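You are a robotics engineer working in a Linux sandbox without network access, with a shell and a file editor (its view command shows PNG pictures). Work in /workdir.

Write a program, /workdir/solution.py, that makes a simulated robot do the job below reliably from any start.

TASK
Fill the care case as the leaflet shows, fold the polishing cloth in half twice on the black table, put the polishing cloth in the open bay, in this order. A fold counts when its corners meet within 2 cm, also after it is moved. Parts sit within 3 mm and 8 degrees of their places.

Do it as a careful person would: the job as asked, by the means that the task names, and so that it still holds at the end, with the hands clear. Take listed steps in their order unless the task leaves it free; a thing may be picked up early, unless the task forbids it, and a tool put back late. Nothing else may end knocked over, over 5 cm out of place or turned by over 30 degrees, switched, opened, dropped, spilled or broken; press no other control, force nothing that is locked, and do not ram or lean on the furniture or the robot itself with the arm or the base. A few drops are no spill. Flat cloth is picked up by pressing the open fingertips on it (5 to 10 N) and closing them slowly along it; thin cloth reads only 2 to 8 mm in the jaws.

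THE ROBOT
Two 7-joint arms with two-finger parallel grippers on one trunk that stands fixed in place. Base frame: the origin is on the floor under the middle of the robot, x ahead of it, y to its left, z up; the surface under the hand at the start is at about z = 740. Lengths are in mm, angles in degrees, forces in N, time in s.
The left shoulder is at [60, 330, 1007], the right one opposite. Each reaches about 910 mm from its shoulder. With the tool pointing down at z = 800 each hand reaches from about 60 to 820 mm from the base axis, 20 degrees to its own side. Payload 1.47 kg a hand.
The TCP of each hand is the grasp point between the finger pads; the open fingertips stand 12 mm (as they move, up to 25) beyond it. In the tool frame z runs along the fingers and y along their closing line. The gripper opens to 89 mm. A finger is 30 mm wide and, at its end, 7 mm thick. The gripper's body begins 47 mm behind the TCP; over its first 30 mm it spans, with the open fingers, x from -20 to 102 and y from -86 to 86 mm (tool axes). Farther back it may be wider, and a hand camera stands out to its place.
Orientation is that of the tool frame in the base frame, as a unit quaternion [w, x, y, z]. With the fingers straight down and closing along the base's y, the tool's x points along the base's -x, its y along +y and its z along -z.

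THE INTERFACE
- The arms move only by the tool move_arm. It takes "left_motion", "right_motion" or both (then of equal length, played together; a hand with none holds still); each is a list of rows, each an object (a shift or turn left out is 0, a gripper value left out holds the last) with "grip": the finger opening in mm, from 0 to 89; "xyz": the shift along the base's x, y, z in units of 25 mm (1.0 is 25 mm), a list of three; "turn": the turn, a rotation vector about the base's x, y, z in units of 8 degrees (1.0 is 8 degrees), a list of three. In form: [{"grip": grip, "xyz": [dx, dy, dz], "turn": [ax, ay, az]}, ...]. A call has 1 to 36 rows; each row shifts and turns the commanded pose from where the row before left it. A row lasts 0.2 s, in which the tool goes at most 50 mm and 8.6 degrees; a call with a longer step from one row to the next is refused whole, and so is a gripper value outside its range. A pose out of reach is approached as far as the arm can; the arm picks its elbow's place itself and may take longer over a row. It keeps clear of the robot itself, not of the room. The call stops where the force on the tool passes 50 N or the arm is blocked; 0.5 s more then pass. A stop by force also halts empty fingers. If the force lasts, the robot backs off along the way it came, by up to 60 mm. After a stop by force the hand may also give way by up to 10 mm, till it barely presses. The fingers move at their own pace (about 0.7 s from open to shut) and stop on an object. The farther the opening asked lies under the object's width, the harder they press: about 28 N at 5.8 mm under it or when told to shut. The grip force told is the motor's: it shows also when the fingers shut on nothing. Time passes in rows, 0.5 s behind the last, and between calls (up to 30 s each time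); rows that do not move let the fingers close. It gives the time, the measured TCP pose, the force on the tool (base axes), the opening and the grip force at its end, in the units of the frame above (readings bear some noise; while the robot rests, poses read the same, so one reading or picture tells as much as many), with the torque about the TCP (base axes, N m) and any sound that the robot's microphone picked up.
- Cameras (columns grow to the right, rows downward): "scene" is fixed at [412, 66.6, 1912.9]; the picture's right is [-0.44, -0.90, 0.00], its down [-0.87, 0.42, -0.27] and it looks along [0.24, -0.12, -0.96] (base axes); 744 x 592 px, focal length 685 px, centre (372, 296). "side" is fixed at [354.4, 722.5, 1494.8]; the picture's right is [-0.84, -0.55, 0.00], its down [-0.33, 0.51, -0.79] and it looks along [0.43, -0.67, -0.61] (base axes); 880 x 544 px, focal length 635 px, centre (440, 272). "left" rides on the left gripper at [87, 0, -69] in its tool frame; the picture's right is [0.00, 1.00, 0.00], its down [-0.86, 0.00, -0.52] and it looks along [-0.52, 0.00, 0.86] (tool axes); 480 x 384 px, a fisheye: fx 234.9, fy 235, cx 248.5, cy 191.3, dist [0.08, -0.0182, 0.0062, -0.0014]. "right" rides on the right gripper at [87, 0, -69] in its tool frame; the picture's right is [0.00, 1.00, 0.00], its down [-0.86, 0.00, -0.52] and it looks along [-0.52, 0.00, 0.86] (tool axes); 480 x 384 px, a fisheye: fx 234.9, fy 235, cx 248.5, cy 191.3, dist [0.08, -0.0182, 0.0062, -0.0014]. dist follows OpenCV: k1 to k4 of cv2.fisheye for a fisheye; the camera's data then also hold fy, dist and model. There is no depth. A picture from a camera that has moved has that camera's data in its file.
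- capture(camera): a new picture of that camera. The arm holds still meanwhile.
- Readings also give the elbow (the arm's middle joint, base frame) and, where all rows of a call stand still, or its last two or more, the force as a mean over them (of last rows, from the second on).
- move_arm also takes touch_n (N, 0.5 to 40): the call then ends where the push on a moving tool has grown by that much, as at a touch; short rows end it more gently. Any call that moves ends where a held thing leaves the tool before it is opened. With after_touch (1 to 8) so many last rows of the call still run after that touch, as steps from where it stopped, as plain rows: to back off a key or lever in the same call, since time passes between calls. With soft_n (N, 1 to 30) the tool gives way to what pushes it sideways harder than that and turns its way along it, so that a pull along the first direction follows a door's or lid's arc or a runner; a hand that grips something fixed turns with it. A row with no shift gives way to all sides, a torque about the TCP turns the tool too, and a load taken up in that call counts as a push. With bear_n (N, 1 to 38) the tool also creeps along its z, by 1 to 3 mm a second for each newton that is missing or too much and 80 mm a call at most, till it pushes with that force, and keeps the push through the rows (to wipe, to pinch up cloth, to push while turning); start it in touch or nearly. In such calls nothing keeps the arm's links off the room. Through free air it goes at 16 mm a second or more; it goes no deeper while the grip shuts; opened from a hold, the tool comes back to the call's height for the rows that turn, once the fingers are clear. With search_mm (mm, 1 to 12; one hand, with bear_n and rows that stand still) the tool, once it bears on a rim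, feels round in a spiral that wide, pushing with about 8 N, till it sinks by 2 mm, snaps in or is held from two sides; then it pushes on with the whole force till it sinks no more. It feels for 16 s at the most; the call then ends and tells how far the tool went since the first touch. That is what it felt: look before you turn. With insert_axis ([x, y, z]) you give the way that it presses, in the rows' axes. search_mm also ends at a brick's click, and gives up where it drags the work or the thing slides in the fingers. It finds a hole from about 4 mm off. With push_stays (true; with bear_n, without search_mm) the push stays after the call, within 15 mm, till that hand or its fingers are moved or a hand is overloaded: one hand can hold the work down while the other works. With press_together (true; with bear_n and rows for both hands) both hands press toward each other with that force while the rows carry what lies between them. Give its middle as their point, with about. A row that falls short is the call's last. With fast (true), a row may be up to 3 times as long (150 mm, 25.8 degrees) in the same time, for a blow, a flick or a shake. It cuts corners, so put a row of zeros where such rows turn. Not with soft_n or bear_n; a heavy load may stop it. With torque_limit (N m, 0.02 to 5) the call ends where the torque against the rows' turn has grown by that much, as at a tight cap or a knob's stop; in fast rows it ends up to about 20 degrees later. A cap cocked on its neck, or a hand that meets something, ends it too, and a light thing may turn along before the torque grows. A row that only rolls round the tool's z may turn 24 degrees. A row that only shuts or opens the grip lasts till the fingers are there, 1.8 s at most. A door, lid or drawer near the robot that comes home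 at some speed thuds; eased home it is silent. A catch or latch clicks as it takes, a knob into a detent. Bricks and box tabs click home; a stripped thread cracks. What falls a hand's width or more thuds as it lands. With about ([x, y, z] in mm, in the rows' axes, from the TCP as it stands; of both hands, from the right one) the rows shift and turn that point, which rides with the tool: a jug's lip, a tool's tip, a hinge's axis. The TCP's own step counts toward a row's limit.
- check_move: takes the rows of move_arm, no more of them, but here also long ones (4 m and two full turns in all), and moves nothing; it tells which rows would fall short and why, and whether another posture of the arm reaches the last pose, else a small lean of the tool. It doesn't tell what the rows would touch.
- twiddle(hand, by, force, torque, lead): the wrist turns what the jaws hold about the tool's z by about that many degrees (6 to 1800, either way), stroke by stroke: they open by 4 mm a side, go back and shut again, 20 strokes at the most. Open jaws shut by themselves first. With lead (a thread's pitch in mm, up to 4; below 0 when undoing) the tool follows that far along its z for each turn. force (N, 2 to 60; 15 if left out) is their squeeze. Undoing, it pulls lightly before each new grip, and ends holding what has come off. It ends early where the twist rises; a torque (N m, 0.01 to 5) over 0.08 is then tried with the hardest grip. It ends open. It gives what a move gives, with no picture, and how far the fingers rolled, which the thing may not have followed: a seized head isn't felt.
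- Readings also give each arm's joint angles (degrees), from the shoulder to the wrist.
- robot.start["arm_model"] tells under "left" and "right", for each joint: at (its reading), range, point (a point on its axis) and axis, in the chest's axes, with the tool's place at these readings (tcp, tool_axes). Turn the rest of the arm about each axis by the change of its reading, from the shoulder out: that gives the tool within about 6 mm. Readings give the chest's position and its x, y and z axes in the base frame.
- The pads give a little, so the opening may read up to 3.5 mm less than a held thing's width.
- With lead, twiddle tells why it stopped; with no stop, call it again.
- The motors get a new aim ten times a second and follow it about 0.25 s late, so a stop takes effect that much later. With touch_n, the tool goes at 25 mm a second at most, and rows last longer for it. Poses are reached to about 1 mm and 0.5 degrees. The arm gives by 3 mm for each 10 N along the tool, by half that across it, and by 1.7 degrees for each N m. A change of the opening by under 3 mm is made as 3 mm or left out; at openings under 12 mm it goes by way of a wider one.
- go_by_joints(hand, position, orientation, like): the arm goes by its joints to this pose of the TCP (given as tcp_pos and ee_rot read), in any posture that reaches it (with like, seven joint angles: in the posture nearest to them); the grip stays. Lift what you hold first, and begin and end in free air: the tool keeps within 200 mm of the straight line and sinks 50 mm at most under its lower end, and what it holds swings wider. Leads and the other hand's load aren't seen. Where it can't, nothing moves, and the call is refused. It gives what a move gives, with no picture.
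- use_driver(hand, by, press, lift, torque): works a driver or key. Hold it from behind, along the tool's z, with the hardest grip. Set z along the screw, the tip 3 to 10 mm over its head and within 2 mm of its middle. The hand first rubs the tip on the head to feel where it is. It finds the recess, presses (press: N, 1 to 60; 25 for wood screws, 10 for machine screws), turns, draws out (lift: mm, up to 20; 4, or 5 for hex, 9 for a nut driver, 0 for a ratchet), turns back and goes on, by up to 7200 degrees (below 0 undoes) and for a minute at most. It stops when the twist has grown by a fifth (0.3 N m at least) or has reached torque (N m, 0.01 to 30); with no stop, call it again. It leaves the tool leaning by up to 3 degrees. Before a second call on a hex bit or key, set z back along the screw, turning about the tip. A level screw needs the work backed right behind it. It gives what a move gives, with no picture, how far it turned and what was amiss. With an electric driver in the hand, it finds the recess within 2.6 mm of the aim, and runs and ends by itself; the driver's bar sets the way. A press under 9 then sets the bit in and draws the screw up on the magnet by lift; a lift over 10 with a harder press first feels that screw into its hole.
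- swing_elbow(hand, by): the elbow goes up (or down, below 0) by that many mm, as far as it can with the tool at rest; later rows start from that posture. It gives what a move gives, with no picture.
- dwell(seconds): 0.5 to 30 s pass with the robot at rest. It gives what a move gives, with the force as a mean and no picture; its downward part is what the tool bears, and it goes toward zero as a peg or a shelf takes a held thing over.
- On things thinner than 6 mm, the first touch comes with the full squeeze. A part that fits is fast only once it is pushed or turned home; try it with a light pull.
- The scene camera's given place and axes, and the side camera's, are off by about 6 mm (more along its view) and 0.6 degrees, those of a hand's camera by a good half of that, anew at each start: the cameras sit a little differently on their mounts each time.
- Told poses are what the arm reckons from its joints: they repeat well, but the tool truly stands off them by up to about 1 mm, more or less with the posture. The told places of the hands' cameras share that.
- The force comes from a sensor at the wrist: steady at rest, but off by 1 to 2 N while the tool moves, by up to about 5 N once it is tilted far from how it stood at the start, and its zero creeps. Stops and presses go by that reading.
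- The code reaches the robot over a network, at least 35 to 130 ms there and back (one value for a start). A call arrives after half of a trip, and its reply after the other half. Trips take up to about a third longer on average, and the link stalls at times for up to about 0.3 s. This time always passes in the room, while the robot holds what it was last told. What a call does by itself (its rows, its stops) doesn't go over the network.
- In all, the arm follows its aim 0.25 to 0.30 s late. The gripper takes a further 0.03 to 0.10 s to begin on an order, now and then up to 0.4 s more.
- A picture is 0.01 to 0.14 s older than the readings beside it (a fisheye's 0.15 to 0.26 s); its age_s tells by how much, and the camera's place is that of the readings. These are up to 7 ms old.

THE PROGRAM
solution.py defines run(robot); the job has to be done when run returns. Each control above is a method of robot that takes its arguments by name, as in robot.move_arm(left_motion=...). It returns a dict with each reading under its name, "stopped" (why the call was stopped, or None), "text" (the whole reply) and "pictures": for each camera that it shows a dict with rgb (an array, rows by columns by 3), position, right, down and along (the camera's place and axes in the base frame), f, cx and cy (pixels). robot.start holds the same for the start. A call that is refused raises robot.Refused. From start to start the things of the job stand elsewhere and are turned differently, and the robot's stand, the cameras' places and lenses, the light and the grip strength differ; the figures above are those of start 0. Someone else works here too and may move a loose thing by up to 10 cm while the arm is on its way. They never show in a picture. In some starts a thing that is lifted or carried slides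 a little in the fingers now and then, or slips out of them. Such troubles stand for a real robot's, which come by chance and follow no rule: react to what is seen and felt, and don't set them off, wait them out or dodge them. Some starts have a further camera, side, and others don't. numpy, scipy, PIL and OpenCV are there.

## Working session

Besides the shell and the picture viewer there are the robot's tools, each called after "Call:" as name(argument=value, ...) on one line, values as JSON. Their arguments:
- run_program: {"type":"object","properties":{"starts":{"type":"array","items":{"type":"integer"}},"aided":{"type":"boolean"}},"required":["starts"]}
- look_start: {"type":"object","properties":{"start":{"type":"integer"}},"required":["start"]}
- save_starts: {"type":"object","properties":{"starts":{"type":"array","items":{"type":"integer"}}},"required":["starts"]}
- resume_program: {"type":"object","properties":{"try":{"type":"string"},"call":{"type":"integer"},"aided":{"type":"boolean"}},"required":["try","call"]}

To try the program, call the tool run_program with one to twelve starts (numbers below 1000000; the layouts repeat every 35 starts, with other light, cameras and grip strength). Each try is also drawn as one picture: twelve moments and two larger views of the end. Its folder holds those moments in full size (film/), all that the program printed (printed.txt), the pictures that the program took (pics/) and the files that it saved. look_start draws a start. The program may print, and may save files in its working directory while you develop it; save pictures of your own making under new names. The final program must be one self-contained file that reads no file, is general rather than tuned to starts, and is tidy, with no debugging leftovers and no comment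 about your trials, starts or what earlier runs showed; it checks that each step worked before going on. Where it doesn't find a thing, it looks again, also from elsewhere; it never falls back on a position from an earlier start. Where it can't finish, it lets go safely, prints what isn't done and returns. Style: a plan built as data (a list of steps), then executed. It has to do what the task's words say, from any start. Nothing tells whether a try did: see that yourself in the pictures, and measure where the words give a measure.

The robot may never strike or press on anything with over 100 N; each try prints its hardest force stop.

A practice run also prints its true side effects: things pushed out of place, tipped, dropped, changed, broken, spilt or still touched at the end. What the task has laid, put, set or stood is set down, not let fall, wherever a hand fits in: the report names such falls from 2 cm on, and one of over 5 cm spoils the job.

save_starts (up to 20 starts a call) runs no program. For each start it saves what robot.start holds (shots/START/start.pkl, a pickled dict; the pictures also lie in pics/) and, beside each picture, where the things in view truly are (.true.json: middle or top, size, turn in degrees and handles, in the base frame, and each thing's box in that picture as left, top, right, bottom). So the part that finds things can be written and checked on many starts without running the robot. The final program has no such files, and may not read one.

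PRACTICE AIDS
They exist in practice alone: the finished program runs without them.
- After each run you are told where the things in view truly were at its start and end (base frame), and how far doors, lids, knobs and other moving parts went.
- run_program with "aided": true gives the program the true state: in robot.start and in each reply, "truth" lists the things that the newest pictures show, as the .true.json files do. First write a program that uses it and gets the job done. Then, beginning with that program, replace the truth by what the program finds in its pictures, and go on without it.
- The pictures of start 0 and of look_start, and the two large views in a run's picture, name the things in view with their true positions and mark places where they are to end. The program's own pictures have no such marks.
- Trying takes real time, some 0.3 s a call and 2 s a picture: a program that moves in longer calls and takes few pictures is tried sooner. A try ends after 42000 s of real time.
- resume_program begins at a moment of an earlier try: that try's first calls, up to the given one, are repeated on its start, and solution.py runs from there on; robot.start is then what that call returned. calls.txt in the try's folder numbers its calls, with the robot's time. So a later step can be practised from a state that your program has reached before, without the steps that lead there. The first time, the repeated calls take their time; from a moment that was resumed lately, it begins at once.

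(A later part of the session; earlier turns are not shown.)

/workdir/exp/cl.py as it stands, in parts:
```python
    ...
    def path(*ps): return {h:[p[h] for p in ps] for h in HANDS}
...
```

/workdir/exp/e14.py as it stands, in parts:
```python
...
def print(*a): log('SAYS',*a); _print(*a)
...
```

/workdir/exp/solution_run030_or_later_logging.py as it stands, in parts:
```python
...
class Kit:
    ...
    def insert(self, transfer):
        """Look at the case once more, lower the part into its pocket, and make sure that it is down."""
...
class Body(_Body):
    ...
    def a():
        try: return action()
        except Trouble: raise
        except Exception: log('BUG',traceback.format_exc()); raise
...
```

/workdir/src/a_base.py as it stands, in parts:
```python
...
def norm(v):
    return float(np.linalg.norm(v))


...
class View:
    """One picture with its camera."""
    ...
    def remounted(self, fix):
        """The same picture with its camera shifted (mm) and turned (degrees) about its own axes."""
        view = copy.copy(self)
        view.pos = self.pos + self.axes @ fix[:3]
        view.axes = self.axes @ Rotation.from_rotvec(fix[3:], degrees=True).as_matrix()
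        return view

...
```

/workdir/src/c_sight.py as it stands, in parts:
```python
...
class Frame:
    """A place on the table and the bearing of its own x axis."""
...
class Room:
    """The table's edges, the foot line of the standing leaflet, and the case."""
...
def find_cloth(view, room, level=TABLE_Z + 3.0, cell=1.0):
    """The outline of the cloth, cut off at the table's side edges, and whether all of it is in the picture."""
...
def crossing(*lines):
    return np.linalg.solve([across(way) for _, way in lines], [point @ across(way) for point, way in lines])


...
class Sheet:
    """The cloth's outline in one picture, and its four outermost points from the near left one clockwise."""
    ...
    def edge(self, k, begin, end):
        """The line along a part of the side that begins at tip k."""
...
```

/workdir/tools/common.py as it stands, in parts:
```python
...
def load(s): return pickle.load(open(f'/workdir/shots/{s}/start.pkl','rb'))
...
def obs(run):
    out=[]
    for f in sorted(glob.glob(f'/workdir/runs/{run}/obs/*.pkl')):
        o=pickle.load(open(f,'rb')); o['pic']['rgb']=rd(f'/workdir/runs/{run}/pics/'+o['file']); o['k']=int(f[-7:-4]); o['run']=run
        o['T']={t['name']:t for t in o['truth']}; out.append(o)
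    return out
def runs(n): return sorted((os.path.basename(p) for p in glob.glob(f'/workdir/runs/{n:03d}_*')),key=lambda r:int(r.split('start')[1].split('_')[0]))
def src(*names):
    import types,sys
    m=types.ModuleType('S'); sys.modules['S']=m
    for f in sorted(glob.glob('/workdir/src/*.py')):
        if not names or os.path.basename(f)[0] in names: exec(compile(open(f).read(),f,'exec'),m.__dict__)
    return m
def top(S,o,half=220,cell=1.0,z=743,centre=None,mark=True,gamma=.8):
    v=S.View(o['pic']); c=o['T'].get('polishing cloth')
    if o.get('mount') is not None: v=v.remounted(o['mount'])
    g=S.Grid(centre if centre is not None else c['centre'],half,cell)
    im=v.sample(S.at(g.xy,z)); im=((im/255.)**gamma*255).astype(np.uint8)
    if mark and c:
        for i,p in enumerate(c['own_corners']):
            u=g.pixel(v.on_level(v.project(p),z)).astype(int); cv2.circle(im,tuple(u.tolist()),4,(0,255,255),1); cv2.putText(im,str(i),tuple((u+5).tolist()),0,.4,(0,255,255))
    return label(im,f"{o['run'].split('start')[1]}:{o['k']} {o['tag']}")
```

View /workdir/view/a.png

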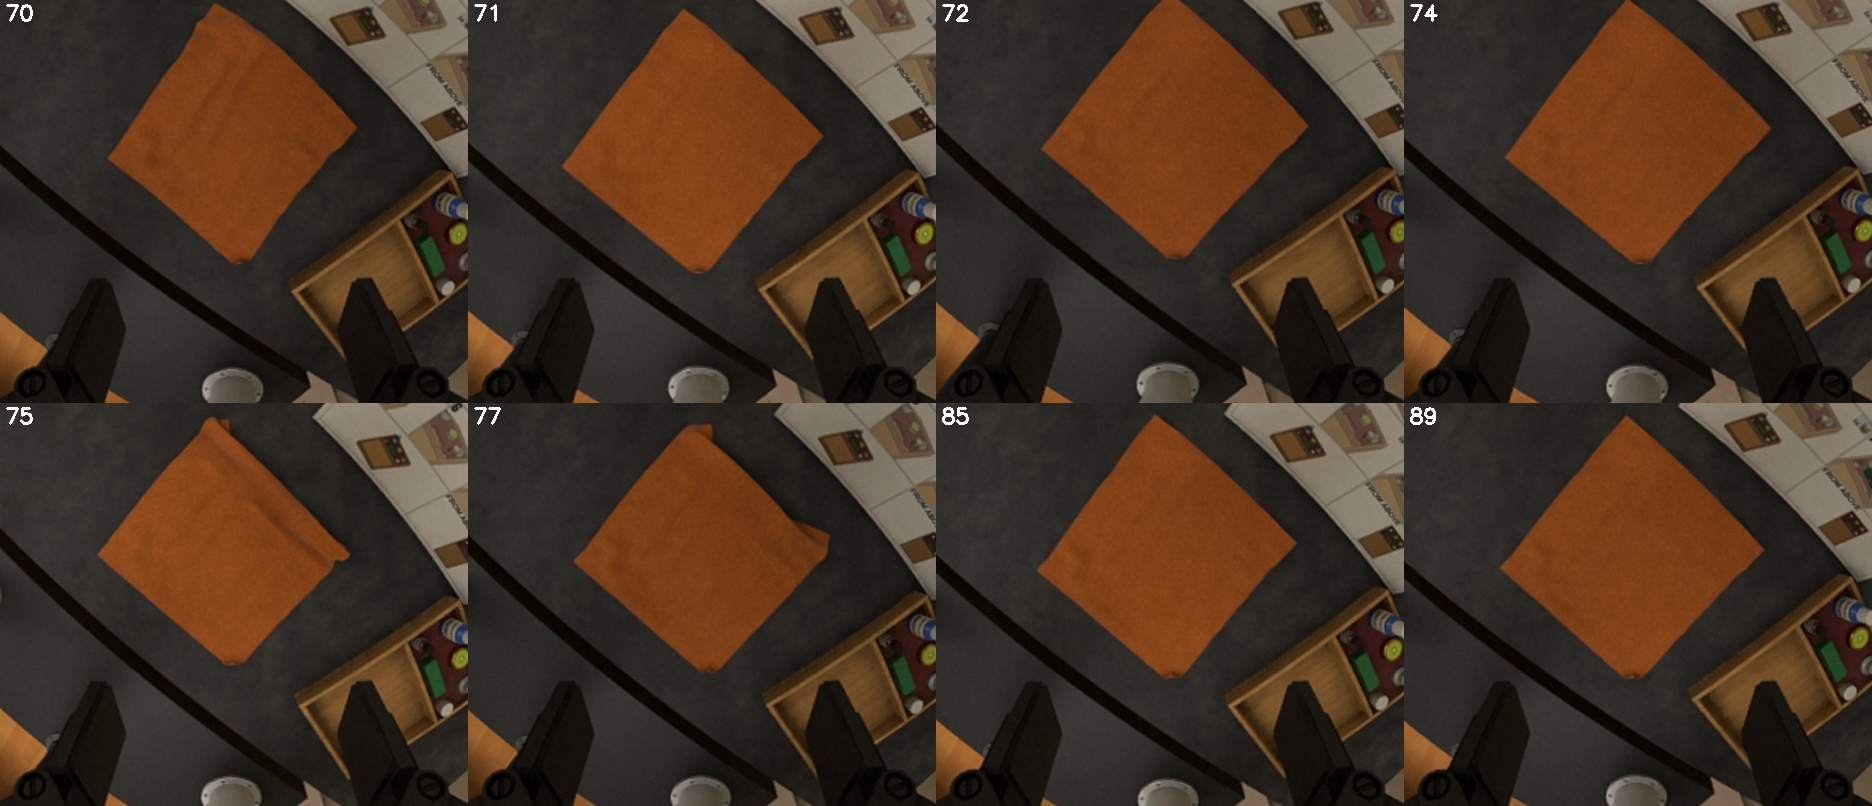

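```bash
cd /workdir && sed -n '/^class Sheet/,$p' src/c_sight2.py; sed -n '/^def find_cloth/,/^class Sheet/p' src/c_sight2.py; cat tools/common.py | head -40
```

```text
import pickle, json, glob, os, numpy as np, cv2
def load(s): return pickle.load(open(f'/workdir/shots/{s}/start.pkl','rb'))
def truth(s):
    out={}
    for f in sorted(glob.glob(f'/workdir/shots/{s}/pics/*.true.json')):
        for t in json.load(open(f))['things']: out.setdefault(t['name'],t)
    return out
def save(name,rgb): cv2.imwrite('/workdir/view/'+name,np.ascontiguousarray(rgb[...,::-1]))
def tile(ims,n):
    h=max(i.shape[0] for i in ims); w=max(i.shape[1] for i in ims)
    r=(len(ims)+n-1)//n
    o=np.zeros((r*h,n*w,3),np.uint8)
    for k,i in enumerate(ims): o[k//n*h:k//n*h+i.shape[0],k%n*w:k%n*w+i.shape[1]]=i
    return o
def label(im,t):
    im=np.ascontiguousarray(im).copy(); cv2.putText(im,str(t),(5,22),0,0.7,(255,255,0),2); return im
def pics(run,pat='*'):
    return sorted(f for f in glob.glob(f'/workdir/runs/{run}/pics/{pat}.png'))
def rd(f): return cv2.imread(f)[...,::-1].copy()
def pic(f):
    p=json.load(open(f[:-4]+'.json')); p['rgb']=rd(f); return p
def zoom(im,k): return cv2.resize(im,None,fx=k,fy=k,interpolation=cv2.INTER_CUBIC if k>1 else cv2.INTER_AREA)
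def nm(f): return os.path.basename(f)[:-4]
def obs(run):
    out=[]
    for f in sorted(glob.glob(f'/workdir/runs/{run}/obs/*.pkl')):
        o=pickle.load(open(f,'rb')); o['pic']['rgb']=rd(f'/workdir/runs/{run}/pics/'+o['file']); o['k']=int(f[-7:-4]); o['run']=run
        o['T']={t['name']:t for t in o['truth']}; out.append(o)
    return out
def runs(n): return sorted((os.path.basename(p) for p in glob.glob(f'/workdir/runs/{n:03d}_*')),key=lambda r:int(r.split('start')[1].split('_')[0]))
def src(*names):
    import types,sys
    m=types.ModuleType('S'); sys.modules['S']=m
    for f in sorted(glob.glob('/workdir/src/*.py')):
        if not names or os.path.basename(f)[0] in names: exec(compile(open(f).read(),f,'exec'),m.__dict__)
    return m
def top(S,o,half=220,cell=1.0,z=743,centre=None,mark=True,gamma=.8):
    v=S.View(o['pic']); c=o['T'].get('polishing cloth')
    if o.get('mount') is not None: v=v.remounted(o['mount'])
    g=S.Grid(centre if centre is not None else c['centre'],half,cell)
```

```bash
cd /workdir && grep -n "class Sheet" src/*; awk '/^def find_cloth/{p=1} p' src/c_sight.py | head -260
```

```text
src/c_sight.py:314:class Sheet:
def find_cloth(view, room, level=TABLE_Z + 3.0, cell=1.0):
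    """The outline of the cloth, cut off at the table's side edges, and whether all of it is in the picture."""
    grid = room.grid(cell)
    colours = view.sample(at(grid.xy, level), tinted(view))
    redness = colours[..., 0] - colours[..., 2]
    masks = colour_masks(colours)
    ahead, over_floor = grid.xy[:, 0, 0] - room.near, room.inside(grid.xy) < 4.0
    on_table = masks["cloth"] | masks["sheen"] & room.free(grid.xy, 14.0)
    if on_table.any():
        shaded_wall = (room.case.outside(grid.xy, CASE_HALF) < 8.0) & (redness < 0.6 * np.percentile(redness[on_table], 70))
        on_table &= ~shaded_wall
    overhang = masks["surely cloth"] & (ahead[:, None] < 4.0) & on_table[(ahead > 6.0) & (ahead < 12.0)].all(0)
    patches = outlines(np.where(over_floor, overhang, on_table), grid, close=3.0, trim=2.0)
    if not patches or area(patches[0]) < 4000.0:
        return None, False
    surely = np.zeros(grid.shape, np.uint8)
    cv2.fillPoly(surely, [np.round(grid.pixel(patches[0])).astype(np.int32)], 1)
    reach = disc(3.0 / cell + 1)
    fringe = (cv2.dilate(surely, reach) > 0) & (redness > np.maximum(0.5 * cv2.dilate(redness, reach), 0.4))
    outline = outlines(np.where(over_floor, surely, fringe | (cv2.erode(surely, reach) > 0)), grid, close=2.0)[0]
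    return outline, bool(view.shows(at(outline, level)).all())


@dataclass(frozen=True)
class Corner:
    """A point of the cloth's outline, the way it points, and how much it looks like one of the cloth's own corners."""
    xy: np.ndarray
    out: np.ndarray
    score: float
    along: int


def evenly(outline):
    """The outline, smoothed, with a point on each millimetre."""
    ring = ndimage.gaussian_filter1d(outline, 1.5, axis=0, mode="wrap")
    ring = np.vstack([ring, ring[:1]])
    gone = np.concatenate([[0.0], np.cumsum(np.linalg.norm(np.diff(ring, axis=0), axis=1))])
    return np.stack([np.interp(np.arange(gone[-1]), gone, ring[:, k]) for k in (0, 1)], -1)


def fitted_line(points):
    middle = points.mean(0)
    way = np.linalg.svd(points - middle, full_matrices=False)[2][0]
    return middle, way * np.sign(way @ (points[-1] - points[0]))


def crossing(*lines):
    return np.linalg.solve([across(way) for _, way in lines], [point @ across(way) for point, way in lines])


def sides_of(corners):
    return np.linalg.norm(corners - np.roll(corners, -1, 0), axis=1)


def diagonals_of(corners):
    return np.linalg.norm(corners[:2] - corners[2:], axis=1)


def misfit(corners, sizes):
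    """How far the sides and diagonals between four corners are from those of the best fitting one of these rectangles."""
    return min(max(np.abs(sides_of(corners) - np.tile(size, 2)).max(), 0.7 * np.abs(diagonals_of(corners) - norm(size)).max())
               for size in sizes)


class Sheet:
    """The cloth's outline in one picture, and its four outermost points from the near left one clockwise."""

    def __init__(self, view, outline):
        self.view, self.outline, self.ring = view, outline, evenly(outline)
        box = box_around(outline)[0]
        self.frame = Frame(box.xy, wrap(box.yaw, 90.0))
        self.tips = outline[np.argmax(self.frame.to_local(outline) @ [[-1, 1, 1, -1], [1, 1, -1, -1]], 0)]
        self.sides = sides_of(self.tips)
        self.cover = area(outline) / CLOTH.prod()
        moments = cv2.moments(outline.astype(np.float32))
        self.centre = np.array([moments["m10"], moments["m01"]]) / moments["m00"]

    def edge(self, k, begin, end):
        """The line along a part of the side that begins at tip k."""
        first, last = self.tips[k], self.tips[(k + 1) % 4]
        share = (self.ring - first) @ (last - first) / max(norm(last - first), 1.0) ** 2
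        close = np.abs((self.ring - first) @ across(unit(last - first))) < 30.0
        points = self.ring[close & (share > begin) & (share < end)]
        if len(points) < 10:
            raise Trouble("the cloth has no straight sides")
        return fitted_line(points)

    @cached_property
    def vertices(self):
        """Where the lines along the four sides meet, which is more exact than the tips of a rectangle."""
        lines = [self.edge(k, 0.1, 0.9) for k in range(4)]
        return np.array([crossing(lines[k - 1], lines[k]) for k in range(4)])

    @cached_property
    def whole_tips(self):
        """The tips, with small dog-ears made up for."""
        try:
            sharp = np.array([crossing(self.edge(k - 1, 0.65, 0.93), self.edge(k, 0.07, 0.35)) for k in range(4)])
        except Trouble:
            return self.tips
        blunt = np.linalg.norm(sharp - self.tips, axis=1, keepdims=True)
        return np.where((blunt > 7.5) & (blunt < 17.0), self.tips + 0.75 * (sharp - self.tips), self.tips)

    @property
    def has_dog_ear(self):
        """Whether a corner is turned in so far that it would not meet the others."""
        return np.linalg.norm(self.whole_tips - self.tips, axis=1).max() > 8.0

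    @cached_property
    def dog_ears(self):
        """For each turned-in corner of a cloth that is otherwise spread: where it belongs, and how far the cloth ends from there."""
        try:
            sharp = np.array([crossing(self.edge(k - 1, 0.6, 0.85), self.edge(k, 0.15, 0.4)) for k in range(4)])
        except Trouble:
            return {}
        depths = np.linalg.norm(sharp[:, None] - self.ring, axis=-1).min(1)
        return {k: (sharp[k], depths[k]) for k in range(4) if 10.0 < depths[k] < 45.0 and self.cover > 0.9}

    @property
    def lacks(self):
        """What each side lacks of its length in the flat cloth."""
        return min((np.tile(size, 2) - sides_of(self.whole_tips) for size in (CLOTH, CLOTH[::-1])), key=norm)

    @property
    def shear(self):
        """By how much the diagonal from the near left corner is the longer one."""
        return np.subtract(*diagonals_of(self.whole_tips))

    @property
    def slack(self):
        return np.abs(self.lacks).sum() + abs(self.shear) / 2

    @cached_property
    def shade(self):
        return np.log(cv2.GaussianBlur(tinted(self.view)[..., :2].sum(-1), (0, 0), 0.7) + 0.1)

    @cached_property
    def bends(self):
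        back, on = self.ring - np.roll(self.ring, 14, 0), np.roll(self.ring, -14, 0) - self.ring
        return np.degrees(np.arctan2(back[:, 0] * on[:, 1] - back[:, 1] * on[:, 0], (back * on).sum(1)))

    def evenness(self, tip, ways):
        """One where the wedge between two ways from a point is evenly lit, as a single flat layer is."""
        steps = np.stack(np.meshgrid(*[np.arange(5.0, 50.0, 2.0)] * 2), -1)
        shades = self.view.sample(at(tip + steps @ ways, TABLE_Z + 3.0), self.shade)[steps.sum(-1) < 62.0]
        return np.exp(-max(np.subtract(*np.percentile(shades, [97, 3])) - 0.1, 0.0) / 0.35)

    def corners(self):
        """The outline's points; an own corner is square and sharp, has straight edges and lies in one even layer."""
        ring, corners = self.ring, []
        for i in np.flatnonzero((self.bends == ndimage.maximum_filter1d(self.bends, 25, mode="wrap")) & (self.bends > 30.0)):
            sides = [np.take(ring, i + way * np.arange(5, 90), 0, mode="wrap") for way in (-1, 1)]
            lines = [fitted_line(side[:26]) for side in sides]
            ways = np.array([way for _, way in lines])
            angle = np.degrees(np.arccos(np.clip(ways[0] @ ways[1], -1.0, 1.0)))
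            if not 20.0 < angle < 150.0 or not self.view.shows(at(ring[i], TABLE_Z)):
                continue
            strays = [np.abs((side - p) @ across(way)) > 2.0 + 0.08 * np.arange(len(side)) for side, (p, way) in zip(sides, lines)]
            runs = np.minimum([5.0 + np.argmax(np.append(stray, True)) for stray in strays], 80.0)
            tip = crossing(*lines)
            blunt = norm(tip - ring[i])
            score = (max(np.exp(-((angle - 90.0) / 25.0) ** 2), 0.35 * (angle < 90.0)) * np.prod(runs / 80.0) ** 0.6
                     * np.exp(-max(blunt - 3.5, 0.0) / 4.0) * self.evenness(tip, ways))
            corners.append(Corner(ring[i] + unit(tip - ring[i]) * min(blunt, 2.0), -unit(ways.sum(0)), score, i))
        return corners

    def hem_points(self, corner, way):
        """Places on the hem that runs counterclockwise (way 1) or clockwise from a corner, as if it ended there."""
        index = (corner.along + way * np.arange(int(CLOTH.min()))) % len(self.ring)
        run = np.argmax(np.append(np.abs(self.bends[index[24:]]) > 22.0, True)) + 30
        for length in range(min(run, len(index) - 1), 150, -25):
            tip, back = self.ring[index[length]], unit(self.ring[index[length - 40]] - self.ring[index[length - 5]])
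            ways = np.array([back, -way * across(back)])
            yield Corner(tip, -unit(ways.sum(0)), self.evenness(tip, ways) * (length / 300.0) ** 1.5, index[length])
```

```bash
cd /workdir && cat > /tmp/ear.py <<'E'
import sys; sys.path.insert(0,'tools')
from common import *
S=src()
import itertools
for run in runs(33):
  O=obs(run)
  for o in O:
    if o['tag']!='survey' or not o['room']: continue
    c=o['T'].get('polishing cloth')
    if not c: continue
    C=np.array(c['own_corners'])
    d=[np.linalg.norm(a[:2]-b[:2]) for a,b in itertools.combinations(C,2)]
    if min(d)<250: continue
    v=S.View(o['pic']).remounted(o['mount'])
    r=o['room']
    room=S.Room(r['near'],r['left'],r['left']-1200) if False else None
    try:
        import inspect
        room=S.Room.__new__(S.Room); room.near,room.left,room.right=r['near'],r['left'],r['left']-1200; room.case=S.Frame(*r['case']); room.leaflet=None
        out,whole=S.find_cloth(v,room,743.)
        sh=S.Sheet(v,out)
        if sh.cover<0.93: continue
        sharp=np.array([S.crossing(sh.edge(k - 1, 0.6, 0.85), sh.edge(k, 0.15, 0.4)) for k in range(4)])
        depths=np.linalg.norm(sharp[:, None] - sh.ring, axis=-1).min(1)
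        order=[np.argmin(np.linalg.norm(C[:,:2]-t,axis=1)) for t in sh.tips]
        print(run[4:],o['k'],round(sh.cover,2),'ear',sh.has_dog_ear,np.round(np.linalg.norm(sh.whole_tips-sh.tips,axis=1)).astype(int),'depth',np.round(depths).astype(int),'true off',np.round(np.linalg.norm(C[order,:2]-sharp,axis=1)).astype(int),'z',(C[order,2]-740).astype(int))
    except Exception as e: print(run,o['k'],repr(e))
E
python3 /tmp/ear.py 2>&1 | head -90
```

```text
start29 55 0.94 ear False [0 0 7 0] depth [ 1 15  9 23] true off [ 4 23  7 38] z [2 5 1 9]
start29 56 0.94 ear True [ 0  0  0 11] depth [ 1 11 13 15] true off [ 3 20 10 26] z [ 2  6  1 10]
start29 58 0.94 ear False [0 0 7 0] depth [ 1  4 17 17] true off [ 5  3 15 28] z [ 2  5  1 10]
start29 60 0.94 ear False [0 0 0 0] depth [ 0  4  3 17] true off [ 4  5  1 28] z [ 1 11  1 15]
start29 61 0.96 ear True [ 0  0  0 13] depth [ 1  2  4 16] true off [ 5  2  4 26] z [ 1  7  1 15]
start29 62 0.97 ear True [ 0  0  0 12] depth [ 1  0  4 16] true off [ 3  1  3 25] z [ 1  7  1 15]
start29 63 0.97 ear False [0 0 0 0] depth [ 1  1  4 15] true off [ 3  2  3 25] z [ 1  7  1 15]
start29 64 0.98 ear True [ 0  0  0 12] depth [ 1  1  3 15] true off [ 3  2  2 24] z [ 1  7  1 16]
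start29 69 0.95 ear False [0 0 0 0] depth [ 0  4  2 17] true off [ 4  4  3 25] z [ 1  7  4 16]
start29 71 0.97 ear False [0 0 0 0] depth [ 1  7  0 14] true off [ 4  6  2 24] z [ 2  7  5 17]
start29 72 0.98 ear True [ 0  0  0 11] depth [ 1  4  2 14] true off [ 4  4  1 22] z [ 2  8  4 17]
start29 73 0.98 ear True [ 0  0  0 11] depth [ 0  4  2 14] true off [ 3  4  2 22] z [ 2  7  4 17]
start29 74 0.98 ear True [ 0  0  0 11] depth [ 0  5  2 14] true off [ 3  4  1 22] z [ 2  7  4 17]
start29 82 0.93 ear True [ 0  9  0 12] depth [ 0 11  6 14] true off [ 2 22  5 23] z [ 2  7  4 20]
start29 84 0.95 ear False [0 0 0 0] depth [ 1  4  0 18] true off [ 4  7  1 27] z [ 1 11  5 19]
start29 85 0.95 ear False [0 0 0 0] depth [ 0  5  0 18] true off [ 5  7  3 30] z [ 1 10  5 16]
start29 86 0.96 ear False [0 0 0 0] depth [ 1  4  0 17] true off [ 5  5  1 28] z [ 1 11  4 16]
start29 87 0.96 ear False [0 0 0 0] depth [ 0  4  1 18] true off [ 4  4  2 29] z [ 1 11  5 15]
start29 88 0.97 ear False [0 0 0 0] depth [ 1  3  1 15] true off [ 5  4  1 27] z [ 1 11  3 15]
start29 89 0.97 ear False [0 0 0 0] depth [ 0  2  0 17] true off [ 4  4  1 28] z [ 1 11  4 15]
start29 96 0.99 ear False [0 0 0 0] depth [ 5 13  1  6] true off [ 2 21  1  5] z [2 1 4 1]
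start38 52 0.94 ear False [0 0 0 0] depth [5 3 2 3] true off [ 3  4  3 28] z [1 1 2 1]
start38 54 0.94 ear False [0 0 0 0] depth [2 2 3 2] true off [ 1  3  0 27] z [2 1 2 1]
start38 56 0.94 ear False [0 0 0 0] depth [2 5 6 4] true off [2 4 5 3] z [2 1 2 1]
start38 57 0.99 ear False [0 0 0 0] depth [4 0 4 2] true off [7 2 2 5] z [1 1 2 1]
start38 58 1.0 ear False [0 0 0 0] depth [4 1 3 2] true off [6 3 2 4] z [2 1 2 1]
start38 59 1.0 ear False [0 0 0 0] depth [4 2 3 2] true off [5 2 2 5] z [2 1 2 1]
start64 49 0.97 ear False [0 6 0 0] depth [4 6 5 2] true off [5 7 6 4] z [2 1 1 1]
start64 50 1.0 ear False [0 0 0 0] depth [3 1 2 2] true off [5 2 3 3] z [2 1 1 1]
start64 51 1.01 ear False [0 0 0 0] depth [4 1 2 1] true off [5 0 5 4] z [2 1 1 1]
start73 50 0.99 ear False [0 0 0 0] depth [3 3 3 7] true off [4 2 2 1] z [2 1 2 1]
start73 51 1.0 ear False [0 0 0 0] depth [2 2 3 5] true off [4 2 1 1] z [2 1 2 1]
start73 52 1.0 ear False [0 0 0 0] depth [2 2 3 4] true off [2 2 1 2] z [2 1 2 1]
start108 45 0.96 ear False [0 0 0 0] depth [2 3 0 3] true off [3 3 3 3] z [2 1 4 2]
start108 46 0.98 ear False [0 0 0 0] depth [1 5 2 1] true off [2 1 2 4] z [2 1 2 3]
start108 47 0.99 ear False [0 0 0 0] depth [1 3 3 1] true off [1 0 0 5] z [2 1 2 2]
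start108 48 1.0 ear False [0 0 0 0] depth [1 3 3 1] true off [2 1 0 4] z [2 1 2 3]
start134 48 0.97 ear True [ 0 11  0  0] depth [ 1 20  2  4] true off [ 5 45  1  3] z [3 1 1 1]
start134 52 0.95 ear False [0 0 0 8] depth [ 0  5  2 11] true off [5 3 1 9] z [3 1 1 1]
start134 53 0.99 ear False [0 0 0 0] depth [0 3 2 5] true off [4 1 1 4] z [3 1 1 3]
start134 54 1.0 ear False [0 0 0 0] depth [1 3 3 5] true off [3 1 2 3] z [3 1 1 3]
start143 45 0.97 ear False [0 0 0 8] depth [ 1  2  2 10] true off [3 1 3 9] z [2 4 2 1]
start143 46 0.99 ear False [0 0 0 0] depth [1 2 2 3] true off [4 2 3 3] z [2 4 2 1]
start143 47 0.99 ear False [0 0 0 0] depth [1 2 3 2] true off [5 2 2 3] z [2 4 2 1]
start143 48 0.99 ear False [0 0 0 0] depth [1 2 2 3] true off [4 3 1 3] z [2 5 2 1]
start143 49 0.94 ear False [0 0 0 0] depth [2 0 4 3] true off [3 2 4 2] z [2 1 1 1]
start143 50 1.0 ear False [0 0 0 0] depth [3 0 4 3] true off [2 3 5 2] z [2 1 3 1]
start169 45 0.98 ear False [0 0 0 0] depth [1 3 5 4] true off [4 3 1 3] z [1 1 1 1]
start169 46 0.99 ear False [0 0 0 0] depth [1 3 4 5] true off [3 3 0 2] z [1 1 1 1]
start169 47 1.0 ear False [0 0 0 0] depth [2 4 4 5] true off [2 3 1 2] z [1 1 1 1]
start169 61 0.96 ear False [0 0 0 0] depth [0 3 4 1] true off [4 3 2 3] z [1 5 1 7]
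start169 62 1.0 ear False [0 0 0 0] depth [2 2 2 2] true off [1 2 3 2] z [1 5 1 8]
start204 46 0.97 ear False [0 0 0 0] depth [3 1 3 4] true off [5 1 5 2] z [10  3  2  3]
start204 47 0.99 ear False [0 0 0 0] depth [4 3 4 3] true off [5 2 3 1] z [11  3  1  3]
start239 49 0.95 ear False [0 0 0 0] depth [1 4 4 1] true off [2 4 4 1] z [ 3  1  1 11]
start239 50 1.0 ear False [0 0 0 0] depth [1 1 3 3] true off [2 1 1 3] z [3 2 1 7]
033_start274 50 Trouble('the cloth has no straight sides')
033_start274 51 Trouble('the cloth has no straight sides')
start274 52 0.98 ear False [0 0 0 6] depth [2 4 6 4] true off [3 1 3 4] z [1 1 1 4]
start274 55 0.96 ear False [0 0 0 0] depth [2 5 3 2] true off [2 5 3 5] z [1 1 5 1]
start274 56 0.99 ear False [0 0 0 0] depth [3 1 2 3] true off [2 3 2 2] z [1 1 7 1]
start274 57 1.0 ear False [0 0 0 0] depth [3 1 2 2] true off [2 2 3 3] z [1 1 3 2]
```

```bash
cd /workdir && for s in 38 73 108 143; do echo "== $s"; grep -E "^(OVERHANGS|CLAMP|FAR|LANDINGS|OPEN SIDE)|TRUE|\] quarter" runs/033_start$s/log.txt | awk '/OPEN SIDE/{p=1} p' | sed -E 's/F\[[^]]*\]//g; s/J\[[^]]*\]//g' | cut -c1-210 | awk '/OVERHANGS/{c++} c>=1' | head -14; done
```

```text
== 38
OVERHANGS [[-23, 84], [272, 79], [278, -77], [-28, -72]] edge [291.0, 75.8]
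OVERHANGS [[-23, 84], [272, 79], [278, -77], [-28, -72]] edge [291.0, 75.8]
CLAMP (0, 23) {'left': ([66, 90], 2.7), 'right': ([-54, -90], 2.7)}
  [867.0 r1413] quarter l [275.6,142.6,770.0] y90 l14  g2.7  r [275.6,22.9,769.4] y-90 l14  g2.7  
  [870.4 r1431] quarter l [406.7,142.5,900.0] y90 l3  g2.7  r [406.0,22.6,898.8] y-90 l3  g2.7  
FAR [[259.9, 78.7], [255.1, -88.1]] [116, -54, 876]
    TRUE [212, 212, 5, 2, 212, 212] local [[255, -82, 3], [115, -66, 162], [114, -65, 161], [252, -79, 1]]
  [873.9 r1451] quarter l [523.7,131.8,776.6] y86 l20  g2.7  r [515.5,12.5,775.6] y-93 l20  g2.7  
    TRUE [12, 9, 5, 4, 16, 14] local [[259, -80, 2], [271, -81, 1], [268, -82, 4], [255, -77, 1]]
    TRUE [13, 10, 4, 4, 16, 14] local [[49, 101, 2], [36, 100, 1], [39, 102, 3], [52, 98, 1]]
    TRUE [13, 10, 5, 4, 17, 14] local [[-10, 75, 2], [-23, 74, 0], [-20, 76, 2], [-6, 73, 0]]
OVERHANGS [[-18, 80], [125, 85], [135, -71], [-18, -83]] edge [291.3, 75.8]
OVERHANGS [[-18, 80], [124, 85], [135, -71], [-19, -83]] edge [291.4, 75.8]
LANDINGS [(90.0, 180, 88, [20, -1]), (-90.0, 180, -92, [20, -1])]
== 73
OVERHANGS [[-21, 87], [277, 75], [275, -82], [-25, -71]] edge [291.3, 76.8]
OVERHANGS [[-21, 87], [277, 75], [275, -82], [-25, -71]] edge [291.4, 76.8]
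CLAMP (0, 20) {'left': ([68, 90], 2.9), 'right': ([-52, -90], 2.9)}
  [701.8 r1137] quarter l [275.1,145.2,769.3] y90 l14  g2.4  r [275.6,24.9,770.1] y-90 l14  g2.9  
  [705.0 r1158] quarter l [404.9,144.5,896.4] y90 l3  g2.4  r [405.2,25.1,897.8] y-90 l3  g2.9  
FAR [[254.4, 59.7], [241.6, -89.0]] [115, -52, 875]
    TRUE [215, 213, 3, 10, 215, 213] local [[243, -94, 3], [114, -64, 172], [113, -55, 167], [241, -93, 1]]
  [708.3 r1181] quarter l [510.0,121.6,776.3] y84 l20  g2.9  r [490.8,3.4,805.3] y-97 l20  g2.9  
    TRUE [23, 19, 2, 7, 25, 20] local [[243, -94, 2], [253, -94, 23], [247, -91, 20], [242, -93, 1]]
    TRUE [14, 8, 2, 8, 16, 10] local [[41, 93, 2], [31, 102, 6], [36, 96, 7], [43, 92, 1]]
    TRUE [13, 8, 3, 7, 16, 11] local [[-6, 76, 2], [-15, 85, 5], [-12, 79, 7], [-4, 74, 1]]
OVERHANGS [[-17, 86], [130, 82], [129, -76], [-22, -80]] edge [290.5, 76.8]
OVERHANGS [[-17, 86], [130, 82], [129, -76], [-22, -80]] edge [290.5, 76.8]
LANDINGS [(90.0, 180, 88, [20, -1]), (-90.0, 180, -92, [20, -1])]
== 108
OVERHANGS [[-21, 83], [273, 80], [277, -78], [-24, -74]] edge [291.4, 75.7]
OVERHANGS [[-21, 83], [273, 80], [277, -78], [-25, -74]] edge [291.5, 75.7]
CLAMP (0, 20) {'left': ([65, 90], 12.0), 'right': ([-55, -90], 3.3)}
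  [676.5 r1135] quarter l [277.2,140.2,772.4] y90 l14  g11.7  r [275.5,20.5,768.8] y-90 l14  g3.3  
  [679.7 r1155] quarter l [406.2,140.1,899.5] y90 l3  g11.7  r [404.9,20.5,896.6] y-90 l3  g3.3  
FAR [[255.2, 58.8], [244.3, -89.0]] [115, -55, 875]
    TRUE [216, 195, 4, 26, 217, 196] local [[243, -93, 4], [112, -61, 173], [113, -69, 148], [241, -93, 1]]
  [682.9 r1176] quarter l [513.3,120.2,777.9] y85 l20  g11.7  r [494.5,2.0,803.7] y-95 l20  g3.3  
    TRUE [30, 39, 4, 23, 33, 42] local [[243, -93, 4], [255, -91, 31], [236, -83, 41], [241, -93, 1]]
    TRUE [17, 20, 2, 19, 20, 21] local [[51, 99, 2], [35, 105, 5], [46, 105, 20], [53, 98, 1]]
    TRUE [18, 19, 2, 17, 20, 21] local [[-1, 74, 2], [-17, 81, 5], [-7, 81, 19], [1, 73, 1]]
OVERHANGS [[-17, 83], [130, 84], [136, -74], [-18, -82]] edge [290.7, 75.7]
OVERHANGS [[-17, 83], [130, 84], [136, -74], [-18, -82]] edge [290.7, 75.7]
LANDINGS [(90.0, 180, 88, [20, -1]), (-90.0, 180, -92, [20, -1])]
== 143
OVERHANGS [[-21, 84], [275, 75], [277, -81], [-27, -70]] edge [292.6, 75.2]
OVERHANGS [[-21, 84], [275, 75], [277, -81], [-27, -70]] edge [292.6, 75.2]
CLAMP (0, 20) {'left': ([67, 90], 2.7), 'right': ([-53, -90], 3.1)}
  [774.5 r1324] quarter l [277.3,142.1,769.9] y90 l14  g2.7  r [275.8,21.2,772.0] y-90 l14  g2.7  
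  [778.0 r1343] quarter l [407.7,142.4,899.2] y90 l3  g2.7  r [406.5,20.7,899.2] y-90 l3  g2.7  
FAR [[258.4, 67.4], [248.4, -87.8]] [116, -53, 876]
    TRUE [214, 214, 6, 10, 213, 213] local [[248, -89, 3], [113, -67, 167], [112, -57, 165], [245, -84, 1]]
  [781.4 r1366] quarter l [520.0,123.6,776.1] y84 l20  g2.7  r [499.9,4.2,805.5] y-96 l20  g2.7  
    TRUE [18, 13, 6, 7, 23, 17] local [[248, -89, 4], [258, -93, 18], [252, -90, 16], [246, -84, 1]]
    TRUE [14, 8, 5, 7, 18, 12] local [[51, 102, 3], [41, 111, 5], [45, 105, 7], [54, 99, 1]]
    TRUE [13, 8, 5, 7, 18, 12] local [[-10, 77, 2], [-19, 86, 5], [-15, 80, 7], [-7, 73, 1]]
OVERHANGS [[-18, 84], [129, 80], [130, -76], [-19, -80]] edge [292.3, 75.2]
OVERHANGS [[-18, 84], [129, 80], [130, -76], [-19, -80]] edge [292.3, 75.2]
LANDINGS [(90.0, 180, 88, [20, -1]), (-90.0, 180, -92, [20, -1])]
```

```bash
cd /workdir && cat > /tmp/bias.py <<'E'
import sys; sys.path.insert(0,'tools')
from common import *
import itertools,pickle
for n in (24,25,27,29,33):
  for run in runs(n):
    seq=[]
    for f in sorted(glob.glob(f'/workdir/runs/{run}/obs/*.pkl')):
        o=pickle.load(open(f,'rb'))
        c={t['name']:t for t in o['truth']}.get('polishing cloth')
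        if c and 'own_corners' in c: seq.append((o['tag'],np.array(c['own_corners']),o))
    for i,(tag,C,o) in enumerate(seq):
        if tag=='far_end' and i+1<len(seq):
            up=C[:,2]>800
            D=seq[i+1][1]
            if up.sum()!=2: continue
            lo=D[~up]; hi=D[up]
            sp=max(np.linalg.norm(a-b) for a,b in itertools.combinations(D,2))
            side='R' if lo[:,1].mean()<o['now']['right_tcp_pos'][1]+40 else 'L'
            print(run,side,'spread',round(sp),'upper-lower',np.round(hi-lo.mean(0)).astype(int).tolist(),'lo diff',np.round(lo[0]-lo[1]).astype(int).tolist(),'end',round(max(np.linalg.norm(a-b) for a,b in itertools.combinations(seq[-1][1],2))))
E
python3 /tmp/bias.py
```

```text
024_start140 L spread 12 upper-lower [[2, -7, 8], [3, -3, 0]] lo diff [0, -2, 2] end 13
024_start143 L spread 18 upper-lower [[14, 2, 0], [-4, 4, 6]] lo diff [-3, 3, 1] end 15
024_start145 L spread 24 upper-lower [[-5, 2, 4], [-20, 5, 8]] lo diff [-4, 2, 1] end 26
024_start147 L spread 17 upper-lower [[0, 2, 8], [-12, 2, 6]] lo diff [-2, -3, 10] end 20
024_start149 L spread 12 upper-lower [[9, -2, 6], [1, 0, 8]] lo diff [2, 2, -5] end 12
024_start150 L spread 17 upper-lower [[4, -2, 2], [-12, 2, 4]] lo diff [2, 1, 2] end 18
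024_start152 L spread 7 upper-lower [[4, 0, 2], [-2, 0, 6]] lo diff [1, 3, 1] end 12
024_start157 L spread 6 upper-lower [[2, 4, 4], [5, 2, 2]] lo diff [-2, 1, 2] end 8
024_start158 L spread 7 upper-lower [[0, -2, 5], [4, -4, 2]] lo diff [-1, -2, 2] end 6
024_start167 L spread 10 upper-lower [[-2, -7, 5], [6, -6, 2]] lo diff [3, 2, -2] end 11
025_start170 L spread 15 upper-lower [[2, 4, 5], [-6, 3, 10]] lo diff [-1, -2, -6] end 14
025_start172 R spread 19 upper-lower [[17, -4, 4], [13, -4, 6]] lo diff [2, -3, 1] end 20
025_start173 R spread 5 upper-lower [[-3, 1, 4], [-2, 2, 2]] lo diff [-2, 2, -2] end 6
025_start177 L spread 8 upper-lower [[4, -2, 6], [4, -4, 1]] lo diff [1, -1, 2] end 9
025_start178 R spread 16 upper-lower [[9, -3, 10], [4, -3, 10]] lo diff [0, -4, 4] end 15
025_start181 R spread 8 upper-lower [[0, -4, 4], [-3, -3, 4]] lo diff [-2, -2, 3] end 7
025_start183 R spread 10 upper-lower [[6, -4, 4], [3, -4, 4]] lo diff [2, -3, 1] end 12
025_start190 R spread 6 upper-lower [[0, -3, 2], [-2, -1, 4]] lo diff [1, -2, 2] end 7
033_start38 R spread 16 upper-lower [[14, -2, 0], [11, -4, 2]] lo diff [4, -3, 1] end 20
033_start64 L spread 12 upper-lower [[-2, 2, 10], [-4, -4, 6]] lo diff [3, -1, 3] end 11
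033_start73 R spread 25 upper-lower [[10, 0, 22], [4, 2, 18]] lo diff [1, -1, 1] end 19
033_start108 R spread 42 upper-lower [[13, 2, 28], [-6, 10, 38]] lo diff [2, 0, 3] end 20
033_start134 L spread 10 upper-lower [[3, -1, 6], [3, 5, 8]] lo diff [-4, 0, 1] end 22
033_start143 R spread 23 upper-lower [[11, -6, 16], [5, -4, 14]] lo diff [2, -5, 3] end 19
033_start169 L spread 11 upper-lower [[4, -4, 10], [2, 4, 8]] lo diff [-5, -1, 1] end 28
033_start169 L spread 19 upper-lower [[7, 2, 15], [3, -6, 8]] lo diff [0, -3, -4] end 28
033_start204 L spread 17 upper-lower [[-2, 6, 15], [-1, -4, 4]] lo diff [6, 0, 0] end 20
033_start239 L spread 12 upper-lower [[4, -2, 4], [4, 4, 10]] lo diff [-1, -1, 3] end 23
033_start274 L spread 16 upper-lower [[8, 2, 13], [2, 10, 11]] lo diff [-1, 0, 2] end 30
```

```bash
cd /workdir && grep -h "FLAP_FALL\b.*=" runs/025_start172/solution.py runs/026_start205/solution.py runs/030_start228/solution.py runs/031_start240/solution.py | cut -c1-200; grep -n "goal\b.*=\|dragged_in\b.*=\|left, right =" runs/025_start172/solution.py | cut -c1-200; grep -E "^(OVERHANGS|CLAMP|FAR)" runs/025_start172/log.txt runs/025_start178/log.txt runs/025_start173/log.txt| cut -c1-160; ls runs/031_start240
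```

```text
FLAP_FALL, LAY_HEIGHT, ARC_POWER, LAY_LEAN = 10.5, 14.0, 1.5, 20
FLAP_FALL, LAY_HEIGHT, ARC_POWER, LAY_LEAN = 12.5, 14.0, 1.5, 20
FLAP_FALL, LAY_HEIGHT, ARC_POWER, LAY_LEAN = 12.5, 14.0, 1.5, 20
FLAP_FALL, CLAMP_DRAG, LAY_HEIGHT, ARC_POWER, LAY_LEAN = 12.5, 12.0, 14.0, 1.5, 20
1685:        goal = part.seated(bench.room.case)
1686:        pose = min(transfer.grip.poses(goal, put.pose.yaw), key=lambda p: abs(p.yaw - put.pose.yaw))
2306:        left, right = far[:, 0] - flaps - FLAP_FALL
2307:        goal, aside, lead = (left + right) / 2, far[:, 1].mean() - y, left - right
runs/025_start172/log.txt:OVERHANGS [[-18, 85], [280, 74], [275, -84], [-20, -74]] true [[275, -83, 3], [-18, -76, -3], [-18, -76, -7], [272, -80, 1]] near 393.
runs/025_start172/log.txt:OVERHANGS [[-18, 85], [280, 74], [275, -84], [-20, -74]] true [[275, -83, 3], [-18, -76, -3], [-18, -76, -7], [272, -80, 1]] near 393.
runs/025_start172/log.txt:CLAMP (0, 32) {'left': ([65, 90], 2.9), 'right': ([-55, -90], 2.9)} [[268, -82, 3], [-17, -72, 29], [-17, -73, 26], [265, -79, 1]]
runs/025_start172/log.txt:FAR [[590.7, 74.6], [587.0, -82.5]] [[586.0, -81.0, 743.0], [440.0, -72.0, 898.0], [439.0, -73.0, 897.0], [583.0, -78.0, 741.0]] [440,
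runs/025_start172/log.txt:OVERHANGS [[-19, 78], [130, 84], [135, -75], [-18, -81]] true [[-6, 76, 2], [-22, 76, 5], [-18, 77, 7], [-4, 73, 1]] near 393.1
runs/025_start172/log.txt:OVERHANGS [[-19, 78], [130, 84], [135, -75], [-18, -81]] true [[-6, 76, 2], [-22, 76, 5], [-18, 77, 7], [-4, 73, 1]] near 393.1
runs/025_start172/log.txt:CLAMP (0, 32) {'right': ([43, -90], 6.8)} [[-11, 76, 12], [-22, 75, 28], [-17, 76, 28], [-9, 73, 8]]
runs/025_start178/log.txt:OVERHANGS [[-23, 86], [273, 78], [276, -79], [-24, -72]] true [[276, -78, 6], [-21, -71, -3], [-21, -69, -6], [275, -74, 3]] near 290.
runs/025_start178/log.txt:OVERHANGS [[-23, 86], [273, 78], [276, -79], [-24, -72]] true [[275, -78, 6], [-22, -71, -3], [-22, -69, -6], [274, -74, 3]] near 290.
runs/025_start178/log.txt:CLAMP (1, 32) {'right': ([38, 90], 2.7)} [[266, -83, 6], [-18, -69, 31], [-21, -68, 24], [264, -80, 3]]
runs/025_start178/log.txt:FAR [[555.0, 147.6], [549.6, -11.0]] [[548.0, -10.0, 746.0], [406.0, 8.0, 901.0], [398.0, 9.0, 898.0], [547.0, -6.0, 743.0]] [405, 38,
runs/025_start178/log.txt:OVERHANGS [[-18, 92], [131, 69], [106, -85], [-21, -69]] true [[-3, 87, 3], [-13, 91, 6], [-11, 87, 8], [-3, 83, 1]] near 290.7
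runs/025_start178/log.txt:OVERHANGS [[-18, 92], [131, 69], [106, -85], [-21, -69]] true [[-3, 87, 3], [-13, 91, 6], [-11, 87, 8], [-3, 83, 1]] near 290.7
runs/025_start178/log.txt:CLAMP (0, 32) {'right': ([133, 90], 4.9)} [[-9, 87, 15], [-12, 91, 26], [-11, 87, 26], [-7, 84, 11]]
runs/025_start173/log.txt:OVERHANGS [[-16, 83], [279, 75], [277, -81], [-21, -74]] true [[-20, -72, -1], [274, -79, 1], [276, -80, 3], [-16, -73, 6]] near 341.7
runs/025_start173/log.txt:OVERHANGS [[-16, 83], [279, 75], [277, -81], [-21, -74]] true [[-20, -72, -1], [274, -79, 1], [276, -80, 3], [-16, -73, 6]] near 341.7
runs/025_start173/log.txt:CLAMP (0, 32) {'left': ([65, 90], 2.9), 'right': ([-55, -90], 2.9)} [[-15, -70, 24], [267, -79, 1], [269, -80, 3], [-15, -70, 26]]
runs/025_start173/log.txt:FAR [[587.2, 80.9], [585.3, -79.2]] [[437.0, -71.0, 893.0], [583.0, -78.0, 741.0], [585.0, -80.0, 744.0], [438.0, -70.0, 893.0]] [440,
runs/025_start173/log.txt:OVERHANGS [[-20, 77], [125, 82], [128, -78], [-22, -78]] true [[-18, 76, 4], [-16, 76, -9], [-21, 79, -2], [-19, 76, 1]] near 341.0
runs/025_start173/log.txt:OVERHANGS [[-20, 77], [125, 82], [128, -78], [-22, -78]] true [[-18, 76, 4], [-16, 76, -9], [-21, 79, -2], [-19, 76, 1]] near 341.0
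runs/025_start173/log.txt:CLAMP (0, 32) {'right': ([42, 90], 4.4)} [[-13, 75, 32], [-24, 68, 14], [-19, 78, 27], [-14, 75, 31]]
calls.txt
film
film.png
pics
printed.txt
solution.py
```

```bash
cd /workdir && for n in 026 028 030 031 033; do cat runs/${n}_*/printed.txt | grep -v "^All done\|^Not done" | sed -E 's/row [0-9]+/row N/; s/the (groove wash bottle|stylus drops vial|bubble level|singles adapter|tip putty pot|putty pot|groove brush|wash bottle|drops vial)/PART/g' | cut -c1-130 | sort | uniq -c | sort -rn | sed "s/^/$n /"; done
```

```text
026      12 slide the folded cloth to the edge: the folded cloth is out of reach
026       4 seat PART: stopped in row N (right hand): the held thing left the tool; the commanded pose is now the measured one
026       4 seat PART: stopped in row N (left hand): the held thing left the tool; the commanded pose is now the measured one
026       2 seat PART: the fingers closed without PART
026       1 spread the cloth: the fingers closed without the cloth
026       1 put the cloth in the bay: an arm fell short of its aim
028      19 seat PART: PART is not where it was seen
028       6 seat PART: stopped in row N (right hand): the held thing left the tool; the commanded pose is now the measured one
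028       5 seat PART: stopped in row N (left hand): the held thing left the tool; the commanded pose is now the measured one
028       2 spread the cloth: an arm fell short of its aim
028       1 seat PART: the hand met something on its way down to PART
028       1 seat PART: PART seems to be out of reach
030      19 seat PART: no hand gets at PART where it is
030       6 seat PART: stopped in row N (right hand): the held thing left the tool; the commanded pose is now the measured one
030       5 seat PART: stopped in row N (left hand): the held thing left the tool; the commanded pose is now the measured one
030       2 spread the cloth: the fingers closed without the cloth
030       1 spread the cloth: stopped in row N (right hand): the held thing left the tool; the commanded pose is now the measured one
030       1 seat PART: PART is nowhere to be seen
030       1 seat PART: PART is not where it was seen
030       1 letting go: stopped in row N (right hand): the arm was blocked (hand on the other arm); the commanded pose is now the measured one
031       5 seat PART: stopped in row N (right hand): the held thing left the tool; the commanded pose is now the measured one
031       3 find the case: the table's edge is not in view
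031       2 seat PART: stopped in row N (left hand): the held thing left the tool; the commanded pose is now the measured one
031       1 spread the cloth: the fingers closed without the cloth
033      18 seat PART: an arm fell short of its aim
033       2 seat PART: stopped in row N (left hand): the held thing left the tool; the commanded pose is now the measured one
033       1 spread the cloth: the fingers closed without the cloth
033       1 spread the cloth: stopped in row N (left hand): the held thing left the tool; the commanded pose is now the measured one
033       1 seat PART: stopped in row N (right hand): the held thing left the tool; the commanded pose is now the measured one
033       1 seat PART: PART does not go into its pocket
033       1 put the cloth in the bay: the fingers did not get all of the cloth's layers
```

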